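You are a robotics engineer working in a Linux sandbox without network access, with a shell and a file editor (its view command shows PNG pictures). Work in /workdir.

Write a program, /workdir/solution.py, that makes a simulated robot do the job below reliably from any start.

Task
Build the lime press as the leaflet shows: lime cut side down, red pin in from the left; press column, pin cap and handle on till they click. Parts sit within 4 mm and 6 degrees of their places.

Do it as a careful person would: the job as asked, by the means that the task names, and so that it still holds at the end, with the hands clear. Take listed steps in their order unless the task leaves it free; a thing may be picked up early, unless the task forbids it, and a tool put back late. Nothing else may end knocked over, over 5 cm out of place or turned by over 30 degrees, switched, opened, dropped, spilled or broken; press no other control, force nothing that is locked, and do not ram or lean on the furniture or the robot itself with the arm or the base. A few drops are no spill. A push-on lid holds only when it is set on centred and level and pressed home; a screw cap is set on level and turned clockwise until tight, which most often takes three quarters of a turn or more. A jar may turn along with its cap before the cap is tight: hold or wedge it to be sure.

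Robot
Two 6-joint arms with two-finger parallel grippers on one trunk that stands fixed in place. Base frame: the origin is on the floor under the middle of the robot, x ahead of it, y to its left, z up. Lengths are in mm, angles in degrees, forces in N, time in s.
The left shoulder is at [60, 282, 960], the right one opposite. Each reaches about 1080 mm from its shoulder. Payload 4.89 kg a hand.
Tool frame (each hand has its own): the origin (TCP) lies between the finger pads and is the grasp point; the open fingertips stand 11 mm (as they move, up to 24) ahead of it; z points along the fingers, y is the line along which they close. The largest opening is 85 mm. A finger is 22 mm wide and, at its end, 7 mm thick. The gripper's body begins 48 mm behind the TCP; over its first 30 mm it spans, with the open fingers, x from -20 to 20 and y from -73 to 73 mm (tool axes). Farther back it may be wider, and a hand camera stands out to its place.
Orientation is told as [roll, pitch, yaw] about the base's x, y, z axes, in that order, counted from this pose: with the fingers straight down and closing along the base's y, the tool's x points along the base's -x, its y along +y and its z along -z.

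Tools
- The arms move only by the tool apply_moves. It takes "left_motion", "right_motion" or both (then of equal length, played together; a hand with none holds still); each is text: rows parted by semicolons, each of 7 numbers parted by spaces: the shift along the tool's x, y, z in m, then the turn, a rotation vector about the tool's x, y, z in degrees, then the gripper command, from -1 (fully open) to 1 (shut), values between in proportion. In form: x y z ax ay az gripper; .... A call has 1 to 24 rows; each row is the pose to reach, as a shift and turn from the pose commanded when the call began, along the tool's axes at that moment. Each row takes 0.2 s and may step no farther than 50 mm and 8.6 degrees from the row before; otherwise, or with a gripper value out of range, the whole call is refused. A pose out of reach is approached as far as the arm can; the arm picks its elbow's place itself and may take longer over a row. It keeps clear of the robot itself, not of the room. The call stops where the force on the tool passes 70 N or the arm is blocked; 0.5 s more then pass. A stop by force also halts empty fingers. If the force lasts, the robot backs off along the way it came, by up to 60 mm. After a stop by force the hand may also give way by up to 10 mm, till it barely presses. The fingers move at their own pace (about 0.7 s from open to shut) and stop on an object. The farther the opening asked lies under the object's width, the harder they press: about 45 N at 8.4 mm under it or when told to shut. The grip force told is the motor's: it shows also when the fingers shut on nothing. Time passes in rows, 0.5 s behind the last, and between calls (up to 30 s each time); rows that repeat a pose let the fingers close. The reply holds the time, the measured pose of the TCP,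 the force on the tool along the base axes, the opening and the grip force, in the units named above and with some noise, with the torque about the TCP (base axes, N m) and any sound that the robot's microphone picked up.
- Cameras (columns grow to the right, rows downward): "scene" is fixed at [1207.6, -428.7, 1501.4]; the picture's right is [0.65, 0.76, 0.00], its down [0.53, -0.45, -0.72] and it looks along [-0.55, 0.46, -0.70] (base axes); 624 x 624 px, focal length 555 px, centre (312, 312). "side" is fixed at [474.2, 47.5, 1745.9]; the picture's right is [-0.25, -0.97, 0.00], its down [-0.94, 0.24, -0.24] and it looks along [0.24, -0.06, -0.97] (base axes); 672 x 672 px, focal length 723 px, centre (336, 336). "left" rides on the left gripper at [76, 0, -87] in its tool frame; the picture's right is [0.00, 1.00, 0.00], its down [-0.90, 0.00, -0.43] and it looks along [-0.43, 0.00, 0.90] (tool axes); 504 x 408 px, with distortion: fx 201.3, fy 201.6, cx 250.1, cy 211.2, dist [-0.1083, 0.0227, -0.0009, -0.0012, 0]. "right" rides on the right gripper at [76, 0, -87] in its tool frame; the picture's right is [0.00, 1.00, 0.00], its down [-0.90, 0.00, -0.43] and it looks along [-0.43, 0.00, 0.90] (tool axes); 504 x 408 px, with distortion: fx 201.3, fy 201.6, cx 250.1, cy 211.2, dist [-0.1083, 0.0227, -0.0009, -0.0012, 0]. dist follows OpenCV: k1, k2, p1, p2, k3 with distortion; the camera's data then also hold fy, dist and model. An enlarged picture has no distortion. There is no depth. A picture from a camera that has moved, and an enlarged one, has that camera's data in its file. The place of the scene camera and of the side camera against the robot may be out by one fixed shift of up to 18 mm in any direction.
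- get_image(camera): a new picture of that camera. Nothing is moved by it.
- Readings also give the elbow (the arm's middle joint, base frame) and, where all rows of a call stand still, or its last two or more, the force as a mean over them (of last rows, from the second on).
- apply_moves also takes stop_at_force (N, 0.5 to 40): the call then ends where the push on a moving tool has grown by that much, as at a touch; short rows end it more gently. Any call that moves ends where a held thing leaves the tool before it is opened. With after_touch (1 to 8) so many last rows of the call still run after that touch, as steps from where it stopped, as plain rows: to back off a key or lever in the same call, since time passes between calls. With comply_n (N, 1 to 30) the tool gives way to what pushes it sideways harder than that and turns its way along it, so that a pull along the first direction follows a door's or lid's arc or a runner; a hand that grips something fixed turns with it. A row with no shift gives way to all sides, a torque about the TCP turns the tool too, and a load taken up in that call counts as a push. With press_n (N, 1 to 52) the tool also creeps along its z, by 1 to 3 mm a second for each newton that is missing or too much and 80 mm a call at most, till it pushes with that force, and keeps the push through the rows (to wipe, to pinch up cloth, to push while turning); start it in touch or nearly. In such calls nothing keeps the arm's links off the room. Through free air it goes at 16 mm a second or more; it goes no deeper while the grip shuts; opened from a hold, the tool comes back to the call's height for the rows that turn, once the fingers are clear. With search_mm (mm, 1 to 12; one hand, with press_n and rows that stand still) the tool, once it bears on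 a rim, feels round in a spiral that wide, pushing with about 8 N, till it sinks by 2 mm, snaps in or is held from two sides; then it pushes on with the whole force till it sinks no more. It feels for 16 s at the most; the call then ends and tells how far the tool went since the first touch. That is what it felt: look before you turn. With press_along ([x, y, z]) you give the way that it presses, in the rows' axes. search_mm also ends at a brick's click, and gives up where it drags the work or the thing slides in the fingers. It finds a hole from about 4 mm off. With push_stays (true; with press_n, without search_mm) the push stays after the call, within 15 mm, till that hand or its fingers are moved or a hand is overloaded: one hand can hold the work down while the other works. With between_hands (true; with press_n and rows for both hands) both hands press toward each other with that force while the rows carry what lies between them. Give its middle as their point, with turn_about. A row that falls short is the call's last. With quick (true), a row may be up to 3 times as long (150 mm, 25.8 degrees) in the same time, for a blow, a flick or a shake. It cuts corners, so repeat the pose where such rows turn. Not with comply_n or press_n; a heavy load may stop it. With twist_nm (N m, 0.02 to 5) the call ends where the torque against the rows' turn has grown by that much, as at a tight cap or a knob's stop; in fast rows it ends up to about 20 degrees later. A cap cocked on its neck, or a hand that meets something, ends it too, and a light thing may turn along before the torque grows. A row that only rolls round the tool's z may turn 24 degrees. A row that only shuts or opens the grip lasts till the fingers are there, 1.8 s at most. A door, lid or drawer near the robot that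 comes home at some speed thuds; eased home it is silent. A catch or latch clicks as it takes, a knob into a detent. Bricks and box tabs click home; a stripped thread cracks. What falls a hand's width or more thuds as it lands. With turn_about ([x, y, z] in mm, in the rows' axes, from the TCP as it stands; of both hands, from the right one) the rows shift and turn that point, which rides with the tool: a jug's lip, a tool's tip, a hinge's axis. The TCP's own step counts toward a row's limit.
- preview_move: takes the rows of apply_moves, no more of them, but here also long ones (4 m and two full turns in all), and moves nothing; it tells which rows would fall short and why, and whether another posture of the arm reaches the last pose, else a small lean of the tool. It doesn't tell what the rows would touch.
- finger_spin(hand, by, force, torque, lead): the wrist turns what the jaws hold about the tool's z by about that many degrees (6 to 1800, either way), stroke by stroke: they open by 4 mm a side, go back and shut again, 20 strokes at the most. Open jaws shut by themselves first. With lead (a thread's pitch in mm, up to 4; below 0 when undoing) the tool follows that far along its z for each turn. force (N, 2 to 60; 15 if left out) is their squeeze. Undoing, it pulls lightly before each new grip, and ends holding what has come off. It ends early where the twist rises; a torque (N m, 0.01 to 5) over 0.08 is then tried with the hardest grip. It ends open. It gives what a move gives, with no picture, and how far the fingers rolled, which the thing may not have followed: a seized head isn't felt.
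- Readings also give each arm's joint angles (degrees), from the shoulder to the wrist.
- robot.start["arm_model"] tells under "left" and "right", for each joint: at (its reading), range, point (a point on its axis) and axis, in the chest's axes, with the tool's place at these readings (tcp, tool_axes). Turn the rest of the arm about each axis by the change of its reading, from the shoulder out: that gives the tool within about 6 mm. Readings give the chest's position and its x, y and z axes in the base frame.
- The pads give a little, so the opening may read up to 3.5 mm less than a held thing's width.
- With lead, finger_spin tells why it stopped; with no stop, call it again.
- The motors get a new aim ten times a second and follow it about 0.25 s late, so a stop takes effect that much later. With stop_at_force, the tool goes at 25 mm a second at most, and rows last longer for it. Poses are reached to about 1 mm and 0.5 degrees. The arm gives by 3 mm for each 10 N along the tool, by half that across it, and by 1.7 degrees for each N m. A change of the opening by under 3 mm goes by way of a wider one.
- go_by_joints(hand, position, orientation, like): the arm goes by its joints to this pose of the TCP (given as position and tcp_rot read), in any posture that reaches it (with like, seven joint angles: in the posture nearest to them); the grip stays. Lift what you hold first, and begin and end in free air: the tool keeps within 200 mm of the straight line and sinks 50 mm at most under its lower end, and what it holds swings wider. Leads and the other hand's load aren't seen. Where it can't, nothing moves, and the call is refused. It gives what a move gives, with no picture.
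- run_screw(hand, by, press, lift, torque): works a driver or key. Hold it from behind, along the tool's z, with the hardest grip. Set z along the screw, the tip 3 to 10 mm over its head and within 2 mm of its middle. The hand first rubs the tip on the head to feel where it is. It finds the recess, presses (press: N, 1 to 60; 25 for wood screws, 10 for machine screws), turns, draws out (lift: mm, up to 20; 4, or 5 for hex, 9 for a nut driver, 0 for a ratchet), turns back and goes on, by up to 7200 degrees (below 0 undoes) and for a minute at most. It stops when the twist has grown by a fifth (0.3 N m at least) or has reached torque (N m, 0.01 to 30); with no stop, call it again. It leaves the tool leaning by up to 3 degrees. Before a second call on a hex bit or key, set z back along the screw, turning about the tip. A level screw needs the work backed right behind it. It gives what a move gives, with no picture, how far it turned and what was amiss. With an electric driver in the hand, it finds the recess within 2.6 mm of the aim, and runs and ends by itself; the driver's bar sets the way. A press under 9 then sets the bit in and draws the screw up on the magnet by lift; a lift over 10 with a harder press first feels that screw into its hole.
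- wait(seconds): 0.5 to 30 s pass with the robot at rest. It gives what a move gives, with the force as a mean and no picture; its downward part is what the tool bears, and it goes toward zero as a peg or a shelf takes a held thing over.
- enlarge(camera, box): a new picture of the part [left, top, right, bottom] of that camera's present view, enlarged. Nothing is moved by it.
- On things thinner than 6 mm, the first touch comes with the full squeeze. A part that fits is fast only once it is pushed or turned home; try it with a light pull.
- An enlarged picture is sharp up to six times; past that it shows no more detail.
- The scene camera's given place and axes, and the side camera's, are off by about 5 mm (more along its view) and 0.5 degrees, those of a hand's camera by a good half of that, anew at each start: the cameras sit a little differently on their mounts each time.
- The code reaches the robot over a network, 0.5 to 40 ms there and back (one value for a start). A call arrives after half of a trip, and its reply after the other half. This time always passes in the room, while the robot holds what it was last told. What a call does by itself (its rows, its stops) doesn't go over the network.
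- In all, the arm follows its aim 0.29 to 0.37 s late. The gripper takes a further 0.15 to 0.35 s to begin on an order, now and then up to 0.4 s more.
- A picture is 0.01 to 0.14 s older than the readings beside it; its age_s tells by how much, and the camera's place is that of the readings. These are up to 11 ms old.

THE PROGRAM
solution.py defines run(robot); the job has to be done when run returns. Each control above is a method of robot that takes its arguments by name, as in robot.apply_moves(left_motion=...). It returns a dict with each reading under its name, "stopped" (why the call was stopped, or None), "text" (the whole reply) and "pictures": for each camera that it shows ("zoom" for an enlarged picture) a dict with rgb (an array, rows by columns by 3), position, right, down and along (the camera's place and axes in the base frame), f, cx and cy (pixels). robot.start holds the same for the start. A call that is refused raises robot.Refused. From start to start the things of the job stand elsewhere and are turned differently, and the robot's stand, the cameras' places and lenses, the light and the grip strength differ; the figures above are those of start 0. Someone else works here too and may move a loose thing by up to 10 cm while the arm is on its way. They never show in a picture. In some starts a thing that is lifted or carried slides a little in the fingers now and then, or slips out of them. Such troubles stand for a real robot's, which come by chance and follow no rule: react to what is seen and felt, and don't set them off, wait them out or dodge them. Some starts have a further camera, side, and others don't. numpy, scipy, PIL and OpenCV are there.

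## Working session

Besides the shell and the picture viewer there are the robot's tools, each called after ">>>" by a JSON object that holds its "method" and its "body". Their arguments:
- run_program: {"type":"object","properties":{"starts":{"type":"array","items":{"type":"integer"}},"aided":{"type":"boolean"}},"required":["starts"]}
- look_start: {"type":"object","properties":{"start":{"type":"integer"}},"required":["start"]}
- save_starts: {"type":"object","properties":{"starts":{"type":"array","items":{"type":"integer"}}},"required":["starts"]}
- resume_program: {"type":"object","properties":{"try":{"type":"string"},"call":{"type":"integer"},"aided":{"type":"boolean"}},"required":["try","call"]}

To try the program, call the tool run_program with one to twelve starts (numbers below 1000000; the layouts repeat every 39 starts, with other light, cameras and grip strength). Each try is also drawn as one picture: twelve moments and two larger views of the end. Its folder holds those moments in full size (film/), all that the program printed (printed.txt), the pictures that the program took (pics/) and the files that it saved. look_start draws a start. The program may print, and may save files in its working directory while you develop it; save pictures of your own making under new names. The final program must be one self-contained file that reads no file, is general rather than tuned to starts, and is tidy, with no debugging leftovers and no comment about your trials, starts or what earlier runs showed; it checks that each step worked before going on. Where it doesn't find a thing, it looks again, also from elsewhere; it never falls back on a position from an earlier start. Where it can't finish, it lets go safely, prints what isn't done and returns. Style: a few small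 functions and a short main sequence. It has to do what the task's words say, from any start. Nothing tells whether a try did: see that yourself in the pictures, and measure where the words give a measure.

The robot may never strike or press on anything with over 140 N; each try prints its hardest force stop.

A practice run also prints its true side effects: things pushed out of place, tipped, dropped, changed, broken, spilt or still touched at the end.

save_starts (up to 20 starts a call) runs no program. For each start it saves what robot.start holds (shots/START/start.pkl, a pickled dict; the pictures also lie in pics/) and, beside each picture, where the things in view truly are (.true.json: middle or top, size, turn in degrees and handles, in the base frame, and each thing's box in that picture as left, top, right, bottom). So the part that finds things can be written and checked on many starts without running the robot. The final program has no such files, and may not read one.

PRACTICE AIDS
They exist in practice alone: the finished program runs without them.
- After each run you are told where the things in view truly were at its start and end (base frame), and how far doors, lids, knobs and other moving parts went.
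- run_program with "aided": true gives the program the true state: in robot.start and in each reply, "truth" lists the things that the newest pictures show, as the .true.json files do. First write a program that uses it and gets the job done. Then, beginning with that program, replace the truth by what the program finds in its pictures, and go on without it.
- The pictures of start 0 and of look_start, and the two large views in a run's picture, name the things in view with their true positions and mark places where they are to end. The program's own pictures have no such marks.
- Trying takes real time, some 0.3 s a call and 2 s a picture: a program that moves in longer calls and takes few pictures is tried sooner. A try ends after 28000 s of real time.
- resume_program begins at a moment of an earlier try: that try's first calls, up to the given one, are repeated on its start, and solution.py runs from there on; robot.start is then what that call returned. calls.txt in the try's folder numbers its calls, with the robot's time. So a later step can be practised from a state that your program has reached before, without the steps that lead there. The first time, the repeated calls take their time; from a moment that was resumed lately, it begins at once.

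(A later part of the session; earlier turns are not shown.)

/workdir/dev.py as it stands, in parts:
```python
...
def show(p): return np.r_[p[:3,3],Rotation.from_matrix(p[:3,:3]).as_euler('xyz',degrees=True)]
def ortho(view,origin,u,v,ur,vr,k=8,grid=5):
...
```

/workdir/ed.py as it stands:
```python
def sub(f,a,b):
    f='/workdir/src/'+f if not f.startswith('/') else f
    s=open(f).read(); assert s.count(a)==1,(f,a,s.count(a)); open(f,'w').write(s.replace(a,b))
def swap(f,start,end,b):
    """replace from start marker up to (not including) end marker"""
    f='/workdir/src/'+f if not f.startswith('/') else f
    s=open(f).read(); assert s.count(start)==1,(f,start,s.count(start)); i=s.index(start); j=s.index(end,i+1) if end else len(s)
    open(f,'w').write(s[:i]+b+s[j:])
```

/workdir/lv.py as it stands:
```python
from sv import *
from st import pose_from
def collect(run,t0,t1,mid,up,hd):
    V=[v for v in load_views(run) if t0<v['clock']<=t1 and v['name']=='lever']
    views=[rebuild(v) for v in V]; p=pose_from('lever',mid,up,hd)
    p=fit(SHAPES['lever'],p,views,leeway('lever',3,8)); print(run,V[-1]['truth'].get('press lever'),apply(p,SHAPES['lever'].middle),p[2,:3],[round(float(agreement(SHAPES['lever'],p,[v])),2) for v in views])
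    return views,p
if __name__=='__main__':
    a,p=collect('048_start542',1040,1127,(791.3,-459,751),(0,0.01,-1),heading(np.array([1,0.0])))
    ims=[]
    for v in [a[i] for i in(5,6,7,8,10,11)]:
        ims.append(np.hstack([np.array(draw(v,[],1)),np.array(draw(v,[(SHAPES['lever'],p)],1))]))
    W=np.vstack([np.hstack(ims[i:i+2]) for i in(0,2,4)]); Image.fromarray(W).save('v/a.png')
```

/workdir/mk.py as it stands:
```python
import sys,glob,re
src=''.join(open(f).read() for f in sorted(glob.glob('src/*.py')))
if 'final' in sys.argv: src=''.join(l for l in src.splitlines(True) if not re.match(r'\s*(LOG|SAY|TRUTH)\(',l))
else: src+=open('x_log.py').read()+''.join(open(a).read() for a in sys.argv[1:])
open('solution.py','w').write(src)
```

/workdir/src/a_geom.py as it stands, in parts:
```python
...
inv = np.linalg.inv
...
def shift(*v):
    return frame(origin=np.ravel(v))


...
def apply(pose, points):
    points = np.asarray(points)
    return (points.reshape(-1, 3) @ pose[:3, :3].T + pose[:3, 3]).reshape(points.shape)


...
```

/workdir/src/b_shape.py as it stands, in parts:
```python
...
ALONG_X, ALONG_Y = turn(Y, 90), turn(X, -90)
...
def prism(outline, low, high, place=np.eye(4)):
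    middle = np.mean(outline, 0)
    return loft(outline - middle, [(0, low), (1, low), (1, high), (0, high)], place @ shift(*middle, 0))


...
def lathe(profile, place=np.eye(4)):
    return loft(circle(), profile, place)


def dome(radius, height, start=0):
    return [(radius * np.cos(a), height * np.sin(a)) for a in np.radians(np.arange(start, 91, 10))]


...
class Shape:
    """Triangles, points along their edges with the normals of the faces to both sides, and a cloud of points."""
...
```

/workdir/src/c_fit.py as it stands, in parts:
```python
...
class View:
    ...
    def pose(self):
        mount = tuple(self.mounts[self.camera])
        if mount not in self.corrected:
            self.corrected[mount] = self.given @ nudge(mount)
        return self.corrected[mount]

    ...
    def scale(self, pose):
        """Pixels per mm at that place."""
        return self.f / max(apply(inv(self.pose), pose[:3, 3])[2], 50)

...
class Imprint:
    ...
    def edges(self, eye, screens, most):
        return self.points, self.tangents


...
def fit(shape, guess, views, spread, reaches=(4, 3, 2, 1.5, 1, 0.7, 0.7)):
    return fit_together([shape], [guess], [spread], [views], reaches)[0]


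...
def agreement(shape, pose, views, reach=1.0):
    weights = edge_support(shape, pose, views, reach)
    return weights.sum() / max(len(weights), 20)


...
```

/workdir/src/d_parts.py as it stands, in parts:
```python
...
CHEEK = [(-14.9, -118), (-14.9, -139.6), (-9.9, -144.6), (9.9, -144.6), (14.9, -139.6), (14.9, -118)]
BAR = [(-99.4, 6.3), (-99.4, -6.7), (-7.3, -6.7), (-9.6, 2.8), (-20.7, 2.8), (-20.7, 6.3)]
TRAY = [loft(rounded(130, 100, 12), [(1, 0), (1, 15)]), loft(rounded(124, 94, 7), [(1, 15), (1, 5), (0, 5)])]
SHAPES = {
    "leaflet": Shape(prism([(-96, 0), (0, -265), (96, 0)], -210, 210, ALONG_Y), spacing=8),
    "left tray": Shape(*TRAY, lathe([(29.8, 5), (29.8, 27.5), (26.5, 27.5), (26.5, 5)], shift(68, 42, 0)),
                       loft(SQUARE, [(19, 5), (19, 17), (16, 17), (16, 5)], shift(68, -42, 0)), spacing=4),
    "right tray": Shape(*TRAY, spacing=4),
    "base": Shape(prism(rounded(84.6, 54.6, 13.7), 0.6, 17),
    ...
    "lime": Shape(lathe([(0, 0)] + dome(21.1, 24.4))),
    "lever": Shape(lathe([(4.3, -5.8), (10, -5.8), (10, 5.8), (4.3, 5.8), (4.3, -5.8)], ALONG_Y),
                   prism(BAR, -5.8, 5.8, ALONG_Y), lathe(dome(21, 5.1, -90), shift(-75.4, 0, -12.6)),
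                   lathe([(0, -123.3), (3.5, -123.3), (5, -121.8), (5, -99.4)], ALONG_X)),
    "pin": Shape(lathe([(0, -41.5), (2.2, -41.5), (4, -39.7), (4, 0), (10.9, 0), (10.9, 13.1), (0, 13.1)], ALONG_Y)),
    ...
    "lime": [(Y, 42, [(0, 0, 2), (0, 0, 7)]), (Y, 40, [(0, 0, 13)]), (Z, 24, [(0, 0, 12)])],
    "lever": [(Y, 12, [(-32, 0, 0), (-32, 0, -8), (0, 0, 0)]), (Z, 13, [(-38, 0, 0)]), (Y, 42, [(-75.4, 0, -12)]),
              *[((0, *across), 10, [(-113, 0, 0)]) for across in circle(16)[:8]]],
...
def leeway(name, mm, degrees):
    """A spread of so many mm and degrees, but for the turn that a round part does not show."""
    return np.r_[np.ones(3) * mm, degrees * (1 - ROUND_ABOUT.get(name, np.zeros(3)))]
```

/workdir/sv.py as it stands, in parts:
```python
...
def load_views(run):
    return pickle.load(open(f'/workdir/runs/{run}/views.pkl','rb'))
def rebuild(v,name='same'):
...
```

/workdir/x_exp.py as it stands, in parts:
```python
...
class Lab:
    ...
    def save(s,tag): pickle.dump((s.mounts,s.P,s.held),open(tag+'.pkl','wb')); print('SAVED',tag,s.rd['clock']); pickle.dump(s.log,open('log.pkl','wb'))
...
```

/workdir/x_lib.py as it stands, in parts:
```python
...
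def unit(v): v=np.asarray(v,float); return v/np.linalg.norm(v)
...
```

```bash
cd /workdir && python3 mk.py && cat > /tmp/l1.py <<'E'
from lv import *
sets={}
sets['542']=collect('048_start542',1040,1127,(791.3,-459,751),(0,0.01,-1),7)
sets['527']=collect('048_start527',1300,1460,(802,-152,752),(0,-.87,-.5),-8)
for k,(vs,p) in sets.items():
    print(k,len(vs),[round(v.scale(p),1) for v in vs])
    for i,v in enumerate(vs): print(i,np.round(unit(apply(inv(p),v.pose[:3,3])-SHAPES['lever'].middle),2),end=' ')
    print()
E
PYTHONPATH=.:$PYTHONPATH python3 /tmp/l1.py; cat dev.py | head -50; cat st.py
```

```text
048_start542 {'name': 'press lever', 'centre': [792.0, -458.0, 752.0], 'size': [42.0, 28.0, 134.0], 'yaw': 97.0, 'tilt': 92, 'foot_top_z': [736.0, 768.0]} [ 791.4  -458.65  751.64] [ 0.01  0.01 -1.  ] [0.3, 0.27, 0.24, 0.0, 0.0, 0.24, 0.3, 0.33, 0.33, 0.38, 0.2, 0.23]
048_start527 {'name': 'press lever', 'centre': [802.0, -151.0, 752.0], 'size': [42.0, 28.0, 134.0], 'yaw': 82.0, 'tilt': 91, 'foot_top_z': [726.0, 778.0]} [ 802.35 -152.37  751.77] [ 0.01 -0.85 -0.53] [0.42, 0.38, 0.21, 0.46, 0.45, 0.41, 0.52, 0.36, 0.44, 0.49, 0.39, 0.33, 0.23, 0.42, 0.34, 0.45, 0.51, 0.31, 0.38, 0.47, 0.2, 0.37]
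542 12 [np.float64(1.8), np.float64(2.0), np.float64(1.7), 10.0, np.float64(4.6), np.float64(2.0), np.float64(1.9), np.float64(1.8), np.float64(1.8), np.float64(2.2), np.float64(2.2), np.float64(2.2)]
0 [-0.38 -0.78 -0.5 ] 1 [ 0.02 -0.9  -0.44] 2 [-0.13 -0.81 -0.57] 3 [-0.17 -0.73 -0.66] 4 [ 0.07 -0.73 -0.68] 5 [-0.7  -0.02 -0.71] 6 [-0.56  0.02 -0.83] 7 [-0.34 -0.03 -0.94] 8 [-0.14 -0.4  -0.9 ] 9 [-0.15 -0.17 -0.97] 10 [-0.77  0.16 -0.62] 11 [-0.67 -0.53 -0.52] 
527 22 [np.float64(0.9), np.float64(1.0), np.float64(0.9), np.float64(1.2), np.float64(1.2), np.float64(0.9), np.float64(1.0), np.float64(0.9), np.float64(0.9), np.float64(1.1), np.float64(2.0), np.float64(2.2), np.float64(1.8), np.float64(1.7), np.float64(2.2), np.float64(1.9), np.float64(2.1), np.float64(1.7), np.float64(1.7), np.float64(2.2), np.float64(2.4), np.float64(2.6)]
0 [-0.71 -0.62 -0.33] 1 [-0.27 -0.96  0.11] 2 [-0.41 -0.87 -0.26] 3 [-0.36 -0.66 -0.66] 4 [-0.05 -0.84 -0.55] 5 [-0.67 -0.47 -0.58] 6 [-0.08 -0.3  -0.95] 7 [-0.15 -0.73 -0.67] 8 [-0.27 -0.95 -0.17] 9 [-0.05 -0.85 -0.52] 10 [-0.71 -0.62 -0.34] 11 [-0.27 -0.96  0.11] 12 [-0.41 -0.88 -0.25] 13 [-0.36 -0.67 -0.65] 14 [-0.05 -0.84 -0.55] 15 [-0.67 -0.46 -0.58] 16 [-0.08 -0.28 -0.96] 17 [-0.15 -0.72 -0.68] 18 [-0.26 -0.95 -0.17] 19 [-0.05 -0.84 -0.53] 20 [-0.23 -0.78 -0.58] 21 [-0.39 -0.4  -0.83] 
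import glob, json, pickle, os
from PIL import Image
def load_src(names=None):
    G=globals()
    for f in sorted(glob.glob('/workdir/src/*.py')):
        if names is None or os.path.basename(f)[0] in names: exec(compile(open(f).read(),f,'exec'),G)
LOG=print
load_src()
np.set_printoptions(precision=2,suppress=True,linewidth=160)
def pic(path):
    p=json.load(open(path[:-4]+'.json')); p['rgb']=np.array(Image.open(path).convert('RGB')); return p
def draw(view,items,k=2,crop=None):
    im=cv2.resize(view.rgb,None,fx=k,fy=k,interpolation=cv2.INTER_CUBIC)
    allp=[]
    for shape,pose in items:
        _,px,_=view.outline(shape,pose); allp.append(px)
        for u in (px+.5)*k-.5: cv2.circle(im,(int(round(u[0]*8)),int(round(u[1]*8))),8,(255,0,255),-1,cv2.LINE_AA,3)
    im=Image.fromarray(im)
    if crop is not None and len(np.vstack(allp)):
        a=np.vstack(allp)*k; im=im.crop((*(a.min(0)-crop).astype(int),*(a.max(0)+crop).astype(int)))
    return im
from mont import mont
def show(p): return np.r_[p[:3,3],Rotation.from_matrix(p[:3,:3]).as_euler('xyz',degrees=True)]
def ortho(view,origin,u,v,ur,vr,k=8,grid=5):
    us=np.arange(ur[0],ur[1],1/k); vs=np.arange(vr[1],vr[0],-1/k)
    P=np.asarray(origin)+us[None,:,None]*np.asarray(u)+vs[:,None,None]*np.asarray(v)
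    im=sample(view.rgb,view.project(P)).copy(); ov=im.copy()
    for a in range(int(np.ceil(ur[0]/grid))*grid,int(ur[1]),grid):
        x=int(round((a-ur[0])*k)); cv2.line(ov,(x,0),(x,len(vs)),(0,255,255),1)
        if a%(2*grid)==0: cv2.putText(im,str(a),(x+1,10),0,.36,(255,0,0),1);cv2.putText(ov,str(a),(x+1,10),0,.36,(255,0,0),1)
    for a in range(int(np.ceil(vr[0]/grid))*grid,int(vr[1]),grid):
        y=int(round((vr[1]-a)*k)); cv2.line(ov,(0,y),(len(us),y),(0,255,255),1)
        if a%(2*grid)==0: cv2.putText(im,str(a),(0,y-2),0,.36,(255,0,0),1);cv2.putText(ov,str(a),(0,y-2),0,.36,(255,0,0),1)
    return Image.fromarray(cv2.addWeighted(im,.7,ov,.3,0))
def survey(path):
    log,T=pickle.load(open(path+'/survey.pkl','rb'))
    return [(side,tag,{**p,'rgb':cv2.imdecode(p['rgb'],1)},pose) for side,tag,p,pose in log],T
NAMES={'base':'press base','column':'press column','beaker':'juice beaker','bracket':'ring bracket','funnel':'press funnel','strainer':'press strainer','lime':'key lime half','lever':'press lever','pin':'pivot pin','cap':'pin cap','handle':'lever handle','left tray':'left press parts tray','right tray':'right press parts tray','leaflet':'lime press leaflet'}
def from_truth(T):
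    P={}
    for n,k in NAMES.items():
        if k not in T: continue
        t=T[k]; c=np.array(t['centre'],float); foot=t['foot_top_z'][0]; R=turn(Z,t['yaw']+90)
        if n in('pin','cap','handle','lever'):
            if n in('pin','cap'): R=turn(Z,t['yaw']-90)
            P[n]=shift(c)@R@shift({'pin':(0,14,0),'cap':(0,8,0),'handle':(35,0,0),'lever':(57,0,4.5)}[n])
        elif n=='funnel': P[n]=shift(c[0],c[1],c[2]-16)
        else: P[n]=shift(c[0],c[1],745 if foot>743 else 740)@R@shift(43.5*(n=='bracket'),0,0)
    return P
SURVEYS=sorted(glob.glob('/workdir/runs/02[67]_start*'))
"""cell from a run's last view: state(run,start,clock)"""
from t9 import *
def state(run,clock=1e9):
    V=[v for v in pickle.load(open(f'runs/{run}/views.pkl','rb')) if v['clock']<=clock]
    c=Cell(R); P={}
    for v in V: P.update(v['things'])
    c.places=P; c.table=P['base'][2,3]
    for h in c.hands.values(): h.wall=P['left tray'][1,3]-195-600
    first={}
    for v in V[::-1]: first.update(v['things'])
    c.props=np.vstack(clouds({n:first[n] for n in('pin','lever')}))
    c.built=['base']+[n for n in JOINTS if distance(P[n],seat(c,n))<6]
    return c,V
def pose_from(name,mid,up,head):
    up=unit(up); Rm=Rotation.align_vectors([Z],[up])[0].as_matrix(); p=frame(Rm); p=turn(Z,head-heading(p[:3,0]))@p
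    return shift(np.array(mid)-apply(p,SHAPES[name].middle))@p
```

```bash
cd /workdir && cat > /tmp/l2.py <<'E'
from lv import *
a,p=collect('048_start542',1040,1127,(791.3,-459,751),(0,0.01,-1),7)
b,q=collect('048_start527',1300,1460,(802,-152,752),(0,-.87,-.5),-8)
ims=[]
for v,y in ((b[11],-5.8),(b[18],-5.8),(b[18],0),(b[12],0)):
    ims.append(np.array(ortho(v,apply(q,(0,y,0)),q[:3,0],q[:3,2],(-135,20),(-30,15),k=6)))
for v,P,z in ((a[9],p,-17),(b[16],q,-17)):
    ims.append(np.array(ortho(v,apply(P,(0,0,z)),P[:3,0],P[:3,1],(-135,20),(-22.5,22.5),k=6)))
W=np.vstack([np.hstack(ims[i:i+2]) for i in(0,2,4)]); Image.fromarray(W).save('v/a.png'); print(W.shape)
E
PYTHONPATH=.:$PYTHONPATH python3 /tmp/l2.py >/dev/null
```

```text
(no output)
```

View /workdir/v/a.png

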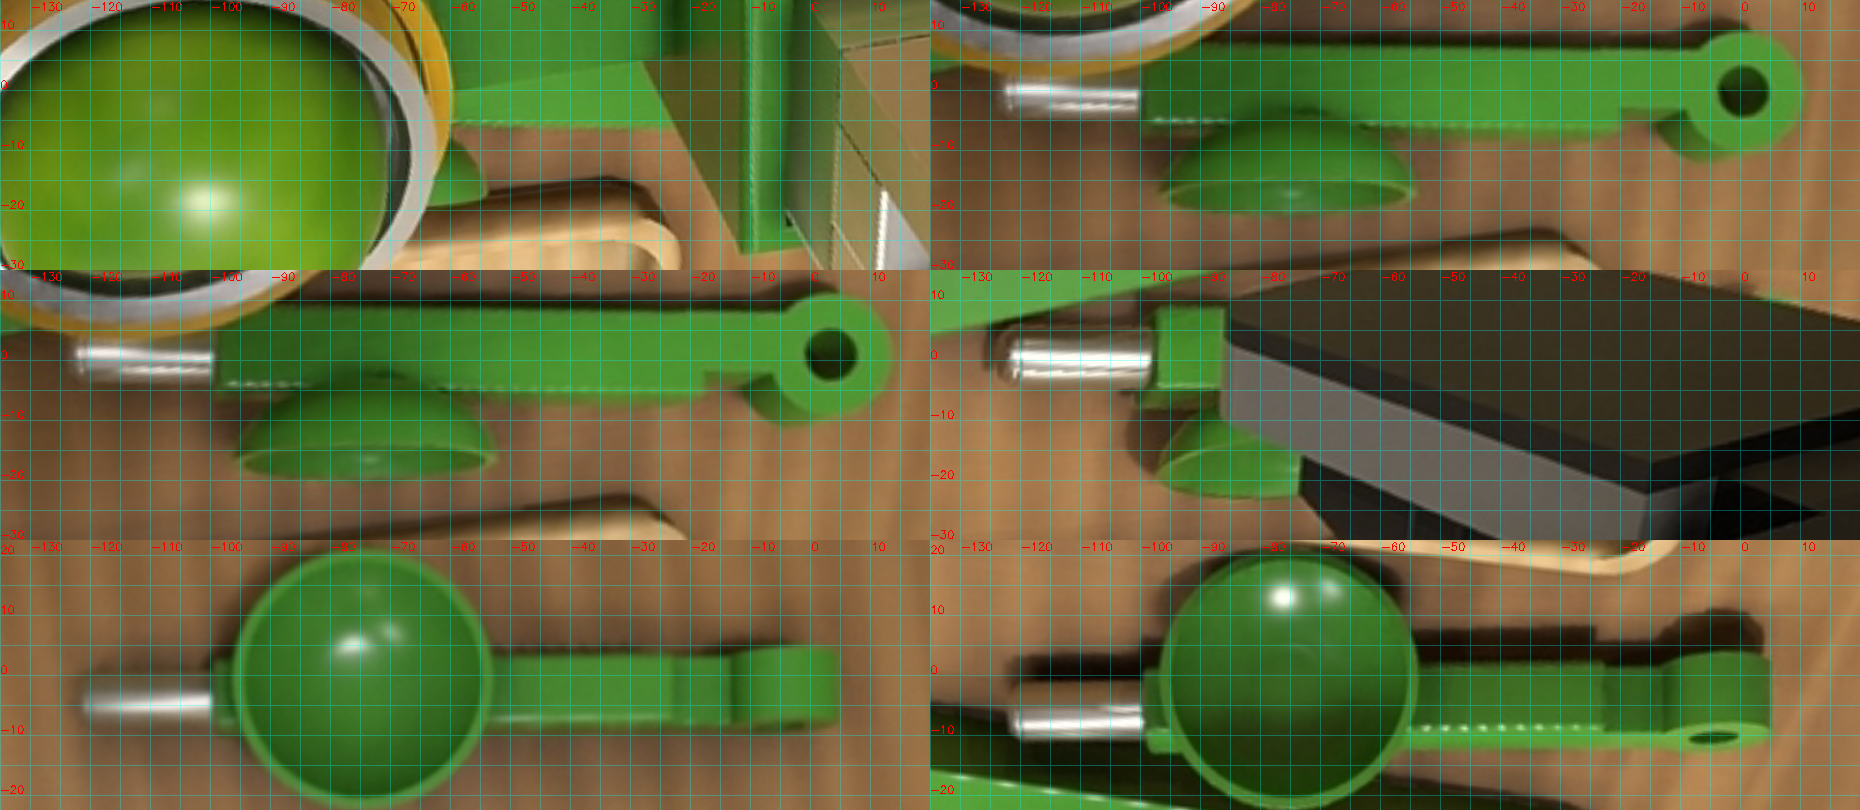

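```bash
cd /workdir && cat > /tmp/l3.py <<'E'
from lv import *
import io,contextlib
sets=[]
with contextlib.redirect_stdout(io.StringIO()):
    a,p=collect('048_start542',1040,1127,(791.3,-459,751),(0,0.01,-1),7); sets.append(([v for i,v in enumerate(a) if i not in(3,4)],p))
    b,q=collect('048_start527',1300,1460,(802,-152,752),(0,-.87,-.5),-8); sets.append((b[10:],q))
# nominal: in the tray and seated
for run in ['046_start390','046_start392','046_start395','046_start399']:
    try: V=[v for v in load_views(run) if v['name']=='lever']
    except Exception as e: print(e); continue
    groups={}
    for v in V:
        if 'lever' in v['things']: groups.setdefault(tuple((v['things']['lever'][:3,3]//25).astype(int)),[]).append(v)
    for g in groups.values():
        if len(g)>=2:
            vs=[rebuild(v) for v in g]; P=fit(SHAPES['lever'],g[-1]['things']['lever'],vs[:2],leeway('lever',2,2))
            sets.append((vs[:2],P)); print(run,len(g),P[:3,3],round(agreement(SHAPES['lever'],P,vs[:2]),2))
def make(P):
    rim,R,ri,h,cx,end,taper,rr,top,bot,w,bx,eye,hole,hi=P
    a0=2*np.arctan(h/R); S=R/np.sin(a0)
    cup=[(S*np.sin(a),rim+S*(np.cos(a)-np.cos(a0))) for a in np.linspace(a0,0,8)]
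    b0=2*np.arctan(hi/ri); T=ri/np.sin(b0)
    inner=[(T*np.sin(a),rim+T*(np.cos(a)-np.cos(b0))) for a in np.linspace(0,b0,4)]
    BAR=[(bx,bot),(bx,-top),(-7.3,-top),(-9.6,2.8),(-20.7,2.8),(-20.7,bot)]
    return Shape(lathe([(hole,-w),(eye,-w),(eye,w),(hole,w),(hole,-w)],ALONG_Y),prism(BAR,-w,w,ALONG_Y),lathe(inner+cup,shift(cx,0,0)),
       lathe([(0,end),(rr-taper,end),(rr,end+taper),(rr,bx)],ALONG_X))
P=np.array([-17.5,21,19.5,11.5,-75.2,-123.8,1.5,5,6.7,6.3,5.8,-99.4,10,4.3,9])
def score(P,refit=False):
    S=make(P); t=[]
    for i,(vs,p) in enumerate(sets):
        if refit: p=fit(S,p,vs,leeway('lever',2,3)); sets[i]=(vs,p)
        t.append(agreement(S,p,vs))
        for v in vs: v.edges.clear()
    t=np.array(t); w=np.r_[3,3,np.ones(len(t)-2)]
    return (t*w).sum()/w.sum(),t
print('old',np.round([agreement(SHAPES['lever'],p,vs) for vs,p in sets],2))
for it,st in enumerate((0.6,0.4,0.25,0.15)):
    best,t=score(P,True); print(round(best,3),t.round(2),P.round(2).tolist(),flush=True)
    for k in range(14):
        for d in (st,-st):
            moved=False
            while True:
                Q=P.copy(); Q[k]+=d; s,_=score(Q)
                if s>best+1e-4: best,P,moved=s,Q,True
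                else: break
            if moved: break
best,t=score(P,True); print(round(best,3),t.round(2),P.round(2).tolist())
for vs,p in sets: print(show(p))
E
time PYTHONPATH=.:$PYTHONPATH python3 /tmp/l3.py
```

```text
[Errno 2] No such file or directory: '/workdir/runs/046_start390/views.pkl'
[Errno 2] No such file or directory: '/workdir/runs/046_start392/views.pkl'
[Errno 2] No such file or directory: '/workdir/runs/046_start395/views.pkl'
[Errno 2] No such file or directory: '/workdir/runs/046_start399/views.pkl'
old [0.28 0.38]
0.367 [0.32 0.42] [-17.5, 21.0, 19.5, 11.5, -75.2, -123.8, 1.5, 5.0, 6.7, 6.3, 5.8, -99.4, 10.0, 4.3, 9.0]
0.393 [0.34 0.45] [-18.1, 20.4, 20.7, 11.5, -75.8, -123.2, 0.9, 5.0, 7.3, 6.3, 5.8, -100.0, 10.0, 4.3, 9.0]
0.406 [0.35 0.46] [-18.1, 20.8, 20.7, 11.1, -75.8, -123.2, 0.9, 5.0, 6.9, 6.3, 5.8, -100.0, 10.0, 3.9, 9.0]
0.414 [0.35 0.47] [-17.85, 20.8, 20.7, 10.6, -75.8, -123.45, 0.9, 5.0, 6.9, 6.55, 5.8, -100.0, 9.75, 4.15, 9.0]
0.414 [0.36 0.47] [-17.85, 20.8, 20.7, 10.6, -75.8, -123.45, 0.9, 5.0, 6.9, 6.55, 5.8, -100.0, 9.75, 4.15, 9.0]
[ 848.17 -451.85  748.88 -178.1    -1.19    6.32]
[ 858.95 -157.95  750.56 -121.21   -0.9    -9.39]
real	0m17.662s
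user	0m24.623s
sys	0m9.995s
```

```bash
cd /workdir && ls runs | tail -40 | tr '\n' ' ' && sed -i "s/\['046_start390','046_start392','046_start395','046_start399'\]/[r.split('\/')[-1] for r in sorted(glob.glob('runs\/047_*'))[:4]]+['048_start527']/" /tmp/l3.py && time PYTHONPATH=.:$PYTHONPATH python3 /tmp/l3.py
```

```text
044_start5 044_start8 045_start27 045_start3 046_start390 046_start391 046_start392 046_start393 046_start396 046_start397 046_start399 046_start400 046_start403 046_start405 046_start406 046_start417 047_start397 047_start441 047_start443 047_start446 047_start447 047_start449 047_start453 047_start463 047_start464 047_start465 047_start466 047_start467 048_start507 048_start509 048_start513 048_start514 048_start516 048_start520 048_start521 048_start522 048_start523 048_start527 048_start542 048_start543 047_start397 3 [ 757.25 -175.24  763.77] 0.47
047_start397 5 [ 757.94 -173.71  762.98] 0.44
047_start397 4 [725.62 -42.   879.06] 0.47
047_start441 2 [ 958.1  -175.12  762.05] 0.43
047_start441 2 [ 958.22 -175.05  762.06] 0.32
047_start441 8 [859.33 -29.78 877.87] 0.47
047_start443 2 [ 807.2  -124.87  762.61] 0.41
047_start443 2 [ 806.78 -124.61  763.08] 0.44
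047_start443 4 [779.17   8.69 878.27] 0.41
047_start446 3 [ 855.9  -224.55  761.72] 0.45
047_start446 2 [855.62 -77.03 877.28] 0.46
048_start527 4 [ 807.18 -225.91  762.84] 0.43
048_start527 4 [ 857.98 -156.21  750.38] 0.43
048_start527 6 [ 803.5  -472.6   749.47] 0.42
048_start527 2 [ 803.69 -472.43  749.48] 0.41
048_start527 2 [822.54 -67.3  913.47] 0.18
048_start527 2 [822.83 -66.97 878.29] 0.42
old [0.28 0.38 0.47 0.44 0.47 0.43 0.32 0.47 0.41 0.44 0.41 0.45 0.46 0.43 0.43 0.42 0.41 0.18 0.42]
0.422 [0.32 0.42 0.47 0.47 0.47 0.46 0.4  0.47 0.45 0.42 0.43 0.48 0.46 0.49 0.44 0.44 0.44 0.25 0.46] [-17.5, 21.0, 19.5, 11.5, -75.2, -123.8, 1.5, 5.0, 6.7, 6.3, 5.8, -99.4, 10.0, 4.3, 9.0]
0.447 [0.35 0.44 0.5  0.5  0.5  0.5  0.42 0.52 0.47 0.42 0.45 0.52 0.52 0.49 0.47 0.46 0.45 0.24 0.47] [-17.5, 21.6, 20.1, 10.9, -74.6, -123.8, 1.5, 5.0, 6.7, 6.3, 5.8, -99.4, 10.0, 4.3, 9.0]
0.452 [0.35 0.45 0.51 0.5  0.52 0.49 0.42 0.5  0.47 0.44 0.46 0.53 0.53 0.5  0.49 0.46 0.45 0.24 0.48] [-17.5, 21.6, 20.1, 10.9, -74.6, -123.4, 1.1, 5.0, 6.7, 6.3, 5.8, -99.4, 10.0, 3.9, 9.0]
0.458 [0.35 0.45 0.52 0.49 0.53 0.5  0.41 0.51 0.48 0.44 0.47 0.53 0.55 0.51 0.54 0.46 0.46 0.24 0.48] [-17.5, 21.6, 20.1, 10.9, -74.6, -123.4, 1.35, 5.0, 6.7, 6.55, 5.8, -99.65, 10.0, 3.9, 9.0]
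0.458 [0.35 0.45 0.52 0.49 0.53 0.5  0.41 0.51 0.49 0.41 0.47 0.53 0.55 0.51 0.55 0.46 0.46 0.25 0.48] [-17.5, 21.6, 20.1, 10.9, -74.6, -123.4, 1.35, 5.0, 6.7, 6.55, 5.8, -99.65, 10.0, 3.9, 9.0]
[ 847.76 -451.91  749.11 -178.98   -1.64    6.22]
[ 858.56 -157.91  750.82 -121.59   -0.86   -9.4 ]
[ 757.44 -175.09  763.46   -0.09    0.18   -0.5 ]
[ 757.68 -173.92  762.83   -0.35    0.87   -1.32]
[725.71 -42.   879.01   0.22  -1.28 -12.19]
[ 958.52 -175.04  762.17   -0.23    0.02    0.34]
[ 958.15 -174.69  762.42   -0.29    0.05    1.24]
[859.21 -29.78 877.86   0.15  -1.41   3.9 ]
[ 807.37 -124.7   762.67   -0.23    0.12    0.88]
[ 807.02 -124.64  763.03   -1.65   -0.82    0.76]
[779.3    8.68 878.33  -0.45  -1.33  -6.59]
[ 856.04 -224.5   761.66   -0.14   -0.09   -0.23]
[855.77 -77.06 877.26  -0.3   -1.46   0.31]
[ 807.36 -225.73  762.63   -0.53   -0.05   -0.41]
[ 858.21 -156.43  750.04 -121.37   -0.55   -9.05]
[ 803.6  -472.77  749.45    0.29    8.26   -0.81]
[ 803.86 -472.49  749.35    0.21    8.36   -0.77]
[824.47 -67.65 912.85  -1.3    0.36   3.16]
[822.74 -67.07 878.42   0.89  -1.42   3.19]
real	0m45.813s
user	1m17.451s
sys	0m12.878s
```

```bash
cd /workdir && cat > /tmp/p.py <<'E'
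from ed import *
sub('d_parts.py',"""BAR = [(-99.4, 6.3), (-99.4, -6.7), (-7.3, -6.7), (-9.6, 2.8), (-20.7, 2.8), (-20.7, 6.3)]
""","""BAR = [(-99.7, 6.5), (-99.7, -6.7), (-7.3, -6.7), (-9.6, 2.8), (-20.7, 2.8), (-20.7, 6.5)]
CUP = [(0, 24.5), (12, 21.5), (20, 15)] + dome(26.1, 26.1, 35)
""")
sub('d_parts.py',"""lathe([(4.3, -5.8), (10, -5.8), (10, 5.8), (4.3, 5.8), (4.3, -5.8)], ALONG_Y),
                   prism(BAR, -5.8, 5.8, ALONG_Y), lathe(dome(21, 5.1, -90), shift(-75.4, 0, -12.6)),
                   lathe([(0, -123.3), (3.5, -123.3), (5, -121.8), (5, -99.4)], ALONG_X)),""",
"""lathe([(4.1, -5.8), (10, -5.8), (10, 5.8), (4.1, 5.8), (4.1, -5.8)], ALONG_Y),
                   prism(BAR, -5.8, 5.8, ALONG_Y), lathe(CUP, shift(-75, 0, -32.5)),
                   lathe([(0, -123.6), (3.6, -123.6), (5, -122.2), (5, -99.7)], ALONG_X)),""")
sub('d_parts.py',"(Y, 42, [(-75.4, 0, -12)])","(Y, 42, [(-75, 0, -15)])")
E
python3 - < /tmp/p.py; grep -n "relay\|studied\|Trouble\|plan " runs/048_start514/log.txt | tail -40; cat mock.py | head -80
```

```text
251:1274 plan cap None
252:1274 relay cap right 6 w 16 lean 5 0 to [ 604.9 -408.3  748.8] up [0.2 0.  1. ]
259:1340 studied cap [ 599.2 -415.3  751.4] up [0.2 0.  1. ] 0.6
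261:1394 studied cap [ 599.3 -415.3  751.5] up [0.2 0.  1. ] 0.56
265:1409 plan cap None
266:1409 relay cap right 6 w 16 lean 0 0 to [ 604.9 -408.3  748.8] up [-0.6  0.  -0.8]
269:1418 plan cap None
270:1418 relay cap right 6 w 16 lean 0 0 to [ 604.9 -408.3  748.8] up [0.2 0.  1. ]
276:Trouble: the cap does not come to lie as it has to.
278:1485 studied cap [ 594.5 -413.8  751.4] up [-0. -0.  1.] 0.58
280:1538 studied cap [ 594.6 -413.8  751.6] up [-0.  0.  1.] 0.61
284:1553 plan cap None
285:1553 relay cap right 6 w 16 lean 0 0 to [ 604.9 -408.3  748.8] up [-0.  0. -1.]
288:1561 plan cap None
289:1561 relay cap right 6 w 16 lean 0 0 to [ 604.9 -408.3  748.8] up [-0.  0. -1.]
296:1627 studied cap [ 591.8 -412.7  751.5] up [-0. -0.  1.] 0.56
298:1680 studied cap [ 592.  -412.6  751.6] up [-0.  0.  1.] 0.62
302:1695 plan cap None
303:1695 relay cap right 6 w 16 lean 0 0 to [ 604.9 -408.3  748.8] up [-0.  0. -1.]
306:1704 plan cap None
307:1704 relay cap right 6 w 16 lean 0 0 to [ 604.9 -408.3  748.8] up [-0.  0. -1.]
314:1770 studied cap [ 601.8 -416.3  751.6] up [ 0. -0.  1.] 0.58
316:1823 studied cap [ 602.  -416.4  751.6] up [ 0. -0.  1.] 0.58
320:1836 plan cap None
321:1836 relay cap right 6 w 16 lean 0 0 to [ 604.9 -408.3  748.8] up [-0.  0. -1.]
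324:1844 plan cap None
325:1844 relay cap right 6 w 16 lean 0 0 to [ 604.9 -408.3  748.8] up [-0.  0. -1.]
332:1909 studied cap [ 614.  -418.5  751.8] up [ 0. -0.  1.] 0.58
334:1963 studied cap [ 614.1 -418.6  751.6] up [-0.  0.  1.] 0.58
338:1977 plan cap None
339:1977 relay cap right 6 w 16 lean 5 0 to [ 604.9 -408.3  748.8] up [-0.6  0.  -0.8]
342:1986 plan cap None
343:1986 relay cap right 6 w 16 lean 5 0 to [ 604.9 -408.3  748.8] up [0.2 0.  1. ]
350:2051 studied cap [ 601.4 -415.7  751.5] up [-0. -0.  1.] 0.59
352:2103 studied cap [ 601.4 -415.6  751.7] up [0. 0. 1.] 0.61
356:2117 plan cap None
357:2117 relay cap right 6 w 16 lean 0 0 to [ 604.9 -408.3  748.8] up [-0.  0. -1.]
360:2126 plan cap None
361:2126 relay cap right 6 w 16 lean 0 0 to [ 604.9 -408.3  748.8] up [-0.  0. -1.]
368:2192 studied cap [ 604.  -416.2  751.4] up [ 0. -0.  1.] 0.6
"""kinematic mock of fetch()/line_up for fallen parts: mock.py SEED0 SEED1 names..."""
from t9 import *
import dev,traceback
from scipy.spatial import ConvexHull
def fib(n):
    i=np.arange(n)+.5; z=1-2*i/n; a=i*2.399963; return np.c_[np.sqrt(1-z*z)*np.cos(a),np.sqrt(1-z*z)*np.sin(a),z]
_H={}
def tumble(n,p,rng):
    if n not in _H:
        t=SHAPES[n].triangles; ar=norm(np.cross(t[:,1]-t[:,0],t[:,2]-t[:,0]),axis=1); com=(t.mean(1)*ar[:,None]).sum(0)/ar.sum()
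        pts=SHAPES[n].points; _H[n]=(pts[ConvexHull(pts).vertices]-com,com)
    V,com=_H[n]; R=p[:3,:3].copy(); R=Rotation.from_rotvec(rng.normal(0,0.03,3)).as_matrix()@R
    ring=[Rotation.from_rotvec(np.radians(1.5)*np.array([np.cos(a),np.sin(a),0])).as_matrix() for a in np.linspace(0,2*np.pi,24,endpoint=False)]
    h=lambda R:-(V@R[2]).min()
    for _ in range(200):
        c=min((Q@R for Q in ring),key=h)
        if h(c)>h(R)-2e-3: break
        R=c
    c=apply(p,com); return frame(R,np.r_[c[:2],745+h(R)]-R@com)
class Robot:
    def __init__(s,c): s.c=c; s.t=0; s.true={}; s.held=None; s.rng=None
    def apply_moves(s,**k):
        side='left' if 'left_motion' in k else 'right'; h=s.c.hands[side]; p=s.c.link.aims[side]; s.t+=0.5+0.2*len(k[side+'_motion'].split(';'))
        gap=h.asked_gap
        if s.want and s.want[0]==side and gap<s.want[1]: gap=s.want[1]
        return {side+'_position':p[:3,3],side+'_tcp_rot':Rotation.from_matrix((p@inv(DOWN))[:3,:3]).as_euler('xyz',degrees=True),side+'_finger_gap':gap,side+'_ft_force':[0,0,0],'stopped':None,'text':''}
    def enlarge(s,**k): return {'pictures':{'zoom':None},'stopped':None,'text':''}
Cell.view=lambda *a,**k:None
def locate_(cell,hand,name,pose): cell.two_views(hand,name,pose); return True
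dev.locate=locate_; dev.refresh=locate_; dev.confirm=dev.gauge=dev.regauge=lambda *a:None
dev.inspect=lambda c,h,n: c.two_views(h,n,h.aim)
dev.SAY=dev.TRUTH=lambda *a:None
_grab=dev.grab
def grab_(cell,hand,name,grasp,aside):
    cell.link.robot.want=(hand.side,grasp.width-(2 if name=='lime' else 0)); _grab(cell,hand,name,grasp,aside)
dev.grab=grab_
def study_(cell,name,pose):
    R=cell.link.robot; R.want=None; m=apply(pose,SHAPES[name].middle); views_round(cell,m,m[None]+np.eye(3),name)
    cell.places[name]=tumble(name,pose,R.rng) if R.started else pose; R.started=True; R.ups.append(cell.places[name][2,:3].round(1).tolist()); return True
dev.study=study_
def one(a):
    n,seed=a; rng=np.random.default_rng(seed*31+len(n)); lay=int(rng.choice([0,6,9,15,18,21,24,36,17,28,8,5,33])); c=cell_for(lay)
    R=c.link.robot=Robot(c); R.rng=rng; R.want=None; R.started=False; R.ups=[]
    for m in JOINTS:
        if m==n: break
        c.places[m]=seat(c,m); c.built.append(m)
    p=tumble(n,frame(Rotation.random(random_state=seed).as_matrix()),rng); home=c.places.pop(n)
    pts=np.vstack(clouds(c.places)); pts=KDTree(pts[pts[:,2]>748][:,:2])
    for _ in range(900):
        s=rng.uniform(0,1); xy=s*c.places['base'][:2,3]+(1-s)*home[:2,3]+rng.normal(0,50,2); q=shift(*(xy-apply(p,SHAPES[n].middle)[:2]),0)@p
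        if pts.query(apply(q,SHAPES[n].cloud[::9])[:,:2])[0].min()>4 and xy[0]>c.between_trays()[0]-150: break
    c.last_seen[n]=q; out=[f'{n} s{seed} L{lay} {xy.round()}:']; t0=time.process_time()
    def log(*a):
        if a[0]=='relay' and 'v' in sys.argv and not (out[-1][0]=='[' and R.logged==len(R.ups)): out.append(f'[{a[2][0]} {a[3]} w{a[5]} {a[7]}>{a[8]}]'); R.logged=len(R.ups)
    dev.LOG=log
    res='FAIL'
    for attempt in range(2):
        if len(R.ups)>4: break
        try:
            if attempt: R.want=None if not any(h.load for h in c.hands.values()) else R.want; recover(c,False)
            h=fetch(c,n); line_up(c,h); res='ok'; break
        except Trouble as e: out.append('!'+str(e)+'@'+'/'.join(f.name for f in traceback.extract_tb(e.__traceback__)[2:-1]))
    return f'{res} '+' '.join(out)+f' {len(R.ups)-1} relays {R.ups[:6]} cpu{time.process_time()-t0:.0f}'
if __name__=='__main__':
    from multiprocessing import Pool
    for o in Pool(2).imap(one,[(n,i) for n in JOINTS if n in sys.argv for i in range(int(sys.argv[1]),int(sys.argv[2]))]): print(o,flush=True)
```

```bash
cd /workdir && for r in runs/047_* runs/048_*; do echo "== $r $(grep -c Trouble $r/log.txt) $(tail -1 $r/log.txt | cut -c1-60)"; grep -h "INJ\|Trouble\|Stopped" $r/log.txt | cut -c1-150 | head -9; done
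```

```text
== runs/047_start397 2 clock 857 cpu 73
INJ strainer t320 [641. -71. 888.] -> ([634.0, -117.0, 757.0], -124.0, 22)
Trouble: injected.
INJ lever t558 [ 717. -138.  857.] -> ([702.0, -173.0, 759.0], -91.0, 90)
Trouble: injected.
== runs/047_start441 2 clock 976 cpu 71
INJ lime t402 [790. -78. 889.] -> ([801.0, -119.0, 760.0], 160.0, 29)
Trouble: injected.
INJ pin t647 [826. 108. 809.] -> ([771.0, 91.0, 753.0], 87.0, 100)
Trouble: injected.
== runs/047_start443 2 clock 874 cpu 76
INJ funnel t284 [709.  38. 897.] -> ([732.0, 92.0, 762.0], 136.0, 4)
Trouble: injected.
INJ strainer t439 [716. -49. 888.] -> ([727.0, -106.0, 767.0], 2.0, 43)
Trouble: injected.
== runs/047_start446 8 clock 1392 cpu 127
INJ column t114 [851. -78. 894.] -> ([857.0, -78.0, 818.0], -90.0, 0)
Trouble: injected.
INJ beaker t192 [ 744. -165.  862.] -> ([671.0, -211.0, 770.0], 71.0, 90)
Trouble: injected.
Trouble: the cap did not go home.
Trouble: the cap did not go home.
Trouble: the cap did not go home.
Trouble: the fingers met something on their way to the cap.
Trouble: the cap could not be made out from close by.
== runs/047_start447 3 clock 1289 cpu 119
INJ column t110 [772. 205. 939.] -> ([794.0, 159.0, 775.0], -2.0, 98)
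Trouble: injected.
Trouble: the funnel has slipped from the left hand.
INJ cap t898 [ 840. -111.  897.] -> ([866.0, -229.0, 756.0], 1.0, 90)
Trouble: injected.
== runs/047_start449 6 clock 1495 cpu 241
INJ lever t410 [792. -69. 921.] -> ([761.0, -72.0, 874.0], -86.0, 95)
Trouble: injected.
Trouble: the lime is not seen in its place.
Trouble: the lime could not be made out from close by.
Trouble: no hand can take the lime as it lies.
Trouble: the lime is no longer where it was.
Trouble: the lime is no longer where it was.
Stopped: too many attempts. Not done: lime, lever, pin, cap, handle
== runs/047_start453 4 clock 1170 cpu 99
Trouble: the beaker has slipped from the right hand.
INJ bracket t480 [771.   7. 950.] -> ([730.0, 37.0, 773.0], -86.0, 5)
Trouble: injected.
INJ funnel t636 [762.  31. 938.] -> ([778.0, 44.0, 763.0], -99.0, 5)
Trouble: injected.
Trouble: the pin has slipped from the left hand.
== runs/047_start463 3 clock 1112 cpu 101
INJ column t114 [864.  21. 921.] -> ([878.0, 75.0, 812.0], -103.0, 0)
Trouble: injected.
INJ lever t551 [832.  -1. 924.] -> ([802.0, 0.0, 874.0], -93.0, 95)
Trouble: injected.
Trouble: the pin has slipped from the left hand.
== runs/047_start464 7 clock 1757 cpu 404
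INJ column t111 [788. -89. 907.] -> ([763.0, -150.0, 779.0], 102.0, 85)
Trouble: injected.
INJ lever t545 [ 760. -125.  947.] -> ([791.0, -130.0, 769.0], 100.0, 90)
Trouble: injected.
Trouble: the fingers missed the lever.
Trouble: no hand can take the lever as it lies.
Trouble: the lever could not be made out from close by.
Trouble: no hand can take the lever as it lies.
Trouble: no hand can take the lever as it lies.
== runs/047_start465 8 clock 1039 cpu 185
Trouble: the fingers met something on their way to the bracket.
INJ funnel t289 [776.  38. 871.] -> ([783.0, 35.0, 827.0], -114.0, 1)
Trouble: injected.
INJ lever t468 [829.  15. 942.] -> ([854.0, -14.0, 771.0], -130.0, 64)
Trouble: injected.
Trouble: no hand can take the lever as it lies.
Trouble: no hand can take the lever as it lies.
Trouble: no hand can take the lever as it lies.
Trouble: no hand can take the lever as it lies.
== runs/047_start466 2 clock 860 cpu 64
INJ bracket t223 [772.  57. 946.] -> ([742.0, 97.0, 767.0], -107.0, 17)
Trouble: injected.
INJ handle t688 [630.  22. 893.] -> ([641.0, 19.0, 765.0], -100.0, 118)
Trouble: injected.
== runs/047_start467 2 clock 722 cpu 51
INJ column t111 [711.  16. 895.] -> ([712.0, 16.0, 819.0], -95.0, 0)
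Trouble: injected.
INJ funnel t303 [526. -10. 818.] -> ([522.0, -39.0, 757.0], 84.0, 32)
Trouble: injected.
== runs/048_start507 6 clock 1933 cpu 230
Trouble: the bracket did not go home.
Trouble: the bracket did not go home.
Trouble: the bracket cannot be brought to its place as it is held.
Trouble: the bracket did not go home.
INJ lever t858 [822.   6. 935.] -> ([796.0, 9.0, 877.0], -96.0, 106)
Trouble: injected.
INJ cap t1556 [845. -52. 896.] -> ([849.0, -29.0, 765.0], -66.0, 0)
Trouble: injected.
== runs/048_start509 3 clock 1106 cpu 106
INJ lever t445 [788. -51. 924.] -> ([756.0, -53.0, 876.0], -87.0, 104)
Trouble: injected.
INJ cap t713 [ 818. -105.  897.] -> ([818.0, -153.0, 753.0], -88.0, 0)
Trouble: injected.
Trouble: the handle has slipped from the right hand.
== runs/048_start513 2 clock 853 cpu 93
INJ lime t349 [727.  -6. 894.] -> ([727.0, -5.0, 857.0], 11.0, 1)
Trouble: injected.
INJ lever t500 [772.  -6. 925.] -> ([742.0, -7.0, 875.0], -89.0, 99)
Trouble: injected.
== runs/048_start514 3 clock 2203 cpu 249
INJ lever t398 [696. -36. 923.] -> ([670.0, -30.0, 873.0], -102.0, 92)
Trouble: injected.
INJ cap t558 [715. -95. 896.] -> ([653.0, -115.0, 748.0], -46.0, 180)
Trouble: injected.
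Trouble: the cap does not come to lie as it has to.
== runs/048_start516 2 clock 810 cpu 84
INJ lime t347 [789.   4. 880.] -> ([792.0, 5.0, 858.0], -37.0, 1)
Trouble: injected.
INJ lever t499 [831.  10. 923.] -> ([807.0, 6.0, 873.0], -84.0, 92)
Trouble: injected.
== runs/048_start520 2 clock 962 cpu 105
INJ lime t350 [807.   6. 880.] -> ([810.0, 4.0, 857.0], -102.0, 1)
Trouble: injected.
INJ lever t726 [853.  11. 925.] -> ([830.0, 7.0, 873.0], -80.0, 92)
Trouble: injected.
== runs/048_start521 2 clock 834 cpu 73
INJ lever t406 [749.  11. 923.] -> ([718.0, 15.0, 875.0], -97.0, 100)
Trouble: injected.
INJ handle t670 [ 633. -100.  798.] -> ([647.0, -156.0, 757.0], -89.0, 90)
Trouble: injected.
== runs/048_start522 7 clock 764 cpu 86
INJ lever t470 [771.  26. 923.] -> ([745.0, 29.0, 873.0], -97.0, 92)
Trouble: injected.
Trouble: the column was not where it had been.
Trouble: the column was not where it had been.
Trouble: the left hand did not arrive (out of reach).
Trouble: the right hand did not arrive (out of reach).
Trouble: the right hand did not arrive (out of reach).
Trouble: the right hand did not arrive (out of reach).
Stopped: too many attempts. Not done: cap, handle
== runs/048_start523 3 clock 740 cpu 81
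Trouble: the beaker has slipped from the right hand.
INJ lever t525 [804.  22. 924.] -> ([768.0, 23.0, 877.0], -88.0, 107)
Trouble: injected.
Trouble: the lever has slipped from the right hand.
Stopped: the lever is nowhere to be seen. Not done: lever, pin, cap, handle
== runs/048_start527 9 clock 1734 cpu 311
Trouble: the strainer has slipped from the right hand.
Trouble: the lime has slipped from the right hand.
INJ lime t644 [ 677. -479.  791.] -> ([677.0, -481.0, 751.0], -122.0, 0)
Trouble: injected.
INJ lever t847 [791. -71. 947.] -> ([802.0, -151.0, 752.0], 82.0, 91)
Trouble: injected.
Trouble: no hand can take the lever as it lies.
Trouble: no hand can take the lever as it lies.
Trouble: no hand can take the lever as it lies.
== runs/048_start542 4 clock 2202 cpu 433
INJ lever t408 [ 756. -106.  946.] -> ([755.0, -170.0, 761.0], 70.0, 97)
Trouble: injected.
Trouble: the lever has slipped from the right hand.
Trouble: the lever could not be made out from close by.
Trouble: the pin did not go home.
== runs/048_start543 2 clock 1244 cpu 145
INJ lever t468 [826.  36. 924.] -> ([794.0, 38.0, 875.0], -93.0, 99)
Trouble: injected.
INJ handle t1068 [690.  15. 895.] -> ([709.0, -6.0, 766.0], -90.0, 120)
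Trouble: injected.
```

```bash
cd /workdir && grep -n "" runs/048_start523/log.txt | tail -22 | cut -c1-190; grep -n "" runs/048_start522/log.txt | tail -32 | cut -c1-170
```

```text
149: 503 plan lever ('right', 0.6, 10)
150: 506   confirm lever [-0.1  0.2  0.  -0.  -0.   0. ] 0.53
151: 510    at r [-0.  -0.7  0.5  0.1 -0.  -0.1] F [-0.3, -0.3, -0.4] gap 24.8   #287
152: 512    shut r F [-0.3, 0.0, 1.6] gap 12.1   #288
153: 512   gauged lever [-0.  -0.  -0.1  0.   0.   0.2] 0.45
154: 517   held lever [ 0.3 -0.1 -0.   0.  -0.1 -0. ] [ 0.5 -0.2  0.7  0.2  0.5  0. ] [0.56 0.56]
155:INJ lever t525 [804.  22. 924.] -> ([768.0, 23.0, 877.0], -88.0, 107)
156:Trouble: injected.
157: 532    ! heard: pop #303
158: 532    ! DROP at [822.1, 53.2, 949.3] 3.2
159: 532    ! now press lever [789.0, -13.0, 796.0] yaw 51.0 tilt 146 was [786.0, -12.0, 797.0]
160: 532    ! stopped in row 8 (right hand): the held thing left the tool; the commanded pose is now the measured one #305
161:Trouble: the lever has slipped from the right hand.
162: 550 lean [-13.1   1.6  -0. ]
163: 554    touching l [ 1.9 -0.5 12.  -0.1 -0.1  0.1] F [0.0, -0.2, 0.3] gap 14.7 stopped in row 6 (left hand): the force on the tool changed   #316
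164: 560    secured l True F [-7.6, 3.3, 25.3] gap 15.0   #319
165: 604 find lever [(0.05, 0.08)]
166: 604 studied lever [728.8  47.9 752.5] up [ 0.  -0.2 -1. ] 0.24
167: 667 find lever [(0.05, 0.08)]
168: 667 studied lever [780.7  24.2 864.5] up [0.1 0.1 1. ] 0.25
169:Stopped: the lever is nowhere to be seen. Not done: lever, pin, cap, handle
170:clock 740 cpu 81
155: 620 plan pin ('left', 5.0, 27)
156: 623   confirm pin [-0.1 -0.  -0.   0.  -0.   0. ] 0.73
157: 627    at l [-0.6 -1.9  0.9 -0.1 -0.1  0. ] F [-0.2, 0.3, -0.6] gap 34.7   #322
158: 630    shut l F [-0.3, 1.2, -0.3] gap 21.5   #323
159: 630   gauged pin [-0.   0.5  0.  -0.   0.  -0. ] 0.72
160: 635   held pin [-0.   0.1 -0.  -0.   0.  -0. ] [-0.   0.1 -0.  -0.   0.1 -0. ] [0.77 0.78]
161: 645    feel l [ 0.1  0.6 -0.3] F [1.3, 0.2, 0.5] gap 21.5 stopped in row 8 (left hand): the force on the tool changed   #330
162: 646    press 2 l [ 0.3  0.5 -0.1] F [-1.2, 3.4, 2.0] gap 21.5   #331
163: 654   seen pin [-0.2 -0.5 -0.4 -0.1 -0.3 -0.1] [0.68 0.67]
164: 654      vs truth pin [ 0.3 -2.8 -0.6] 155 tilt 90
165: 654 plan cap ('right', 4.8, 28)
166: 666   seen column [-0.6  1.2  1.  -0.  -0.  -0. ] [0.18 0.35]
167: 692 find base [(0.37, 0.68)]
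168: 692      vs truth base [ 0.3 -1.3 -1.6] 0 tilt 0
169:Trouble: the column was not where it had been.
170: 694 plan cap ('right', 4.8, 28)
171: 701   seen column [-0.2  0.8 -0.6 -0.  -0.   0.1] [0.21 0.20]
172: 726 find base [(0.33, 0.72)]
173: 726      vs truth base [ 0.5 -1.1 -0.8] 180 tilt 0
174:Trouble: the column was not where it had been.
175: 729 plan cap ('right', 7.0, 28)
176: 736   seen column [ 0.1 -0.2 -0.   0.   0.   0. ] [0.08 0.15]
177: 738    ! off by [-31.2  12.3   2.7] (np.float64(626.522398533008), np.float64(0.0), np.float64(9.912229585615291))
178:Trouble: the left hand did not arrive (out of reach).
179: 742    ! off by [  76.8  107.1 -273.1] (np.float64(791.6631983842971), np.float64(-30.673920463721316), np.float64(-133.92156465576224))
180:Trouble: the right hand did not arrive (out of reach).
181: 746    ! off by [  75.8  106.4 -270.8] (np.float64(790.8724265426678), np.float64(-30.90011287575085), np.float64(-134.13053761902026))
182:Trouble: the right hand did not arrive (out of reach).
183: 751    ! off by [  75.9  106.5 -270.6] (np.float64(791.2779666014927), np.float64(-30.899360306207143), np.float64(-134.18120952913904))
184:Trouble: the right hand did not arrive (out of reach).
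185:Stopped: too many attempts. Not done: cap, handle
186:clock 764 cpu 86
```

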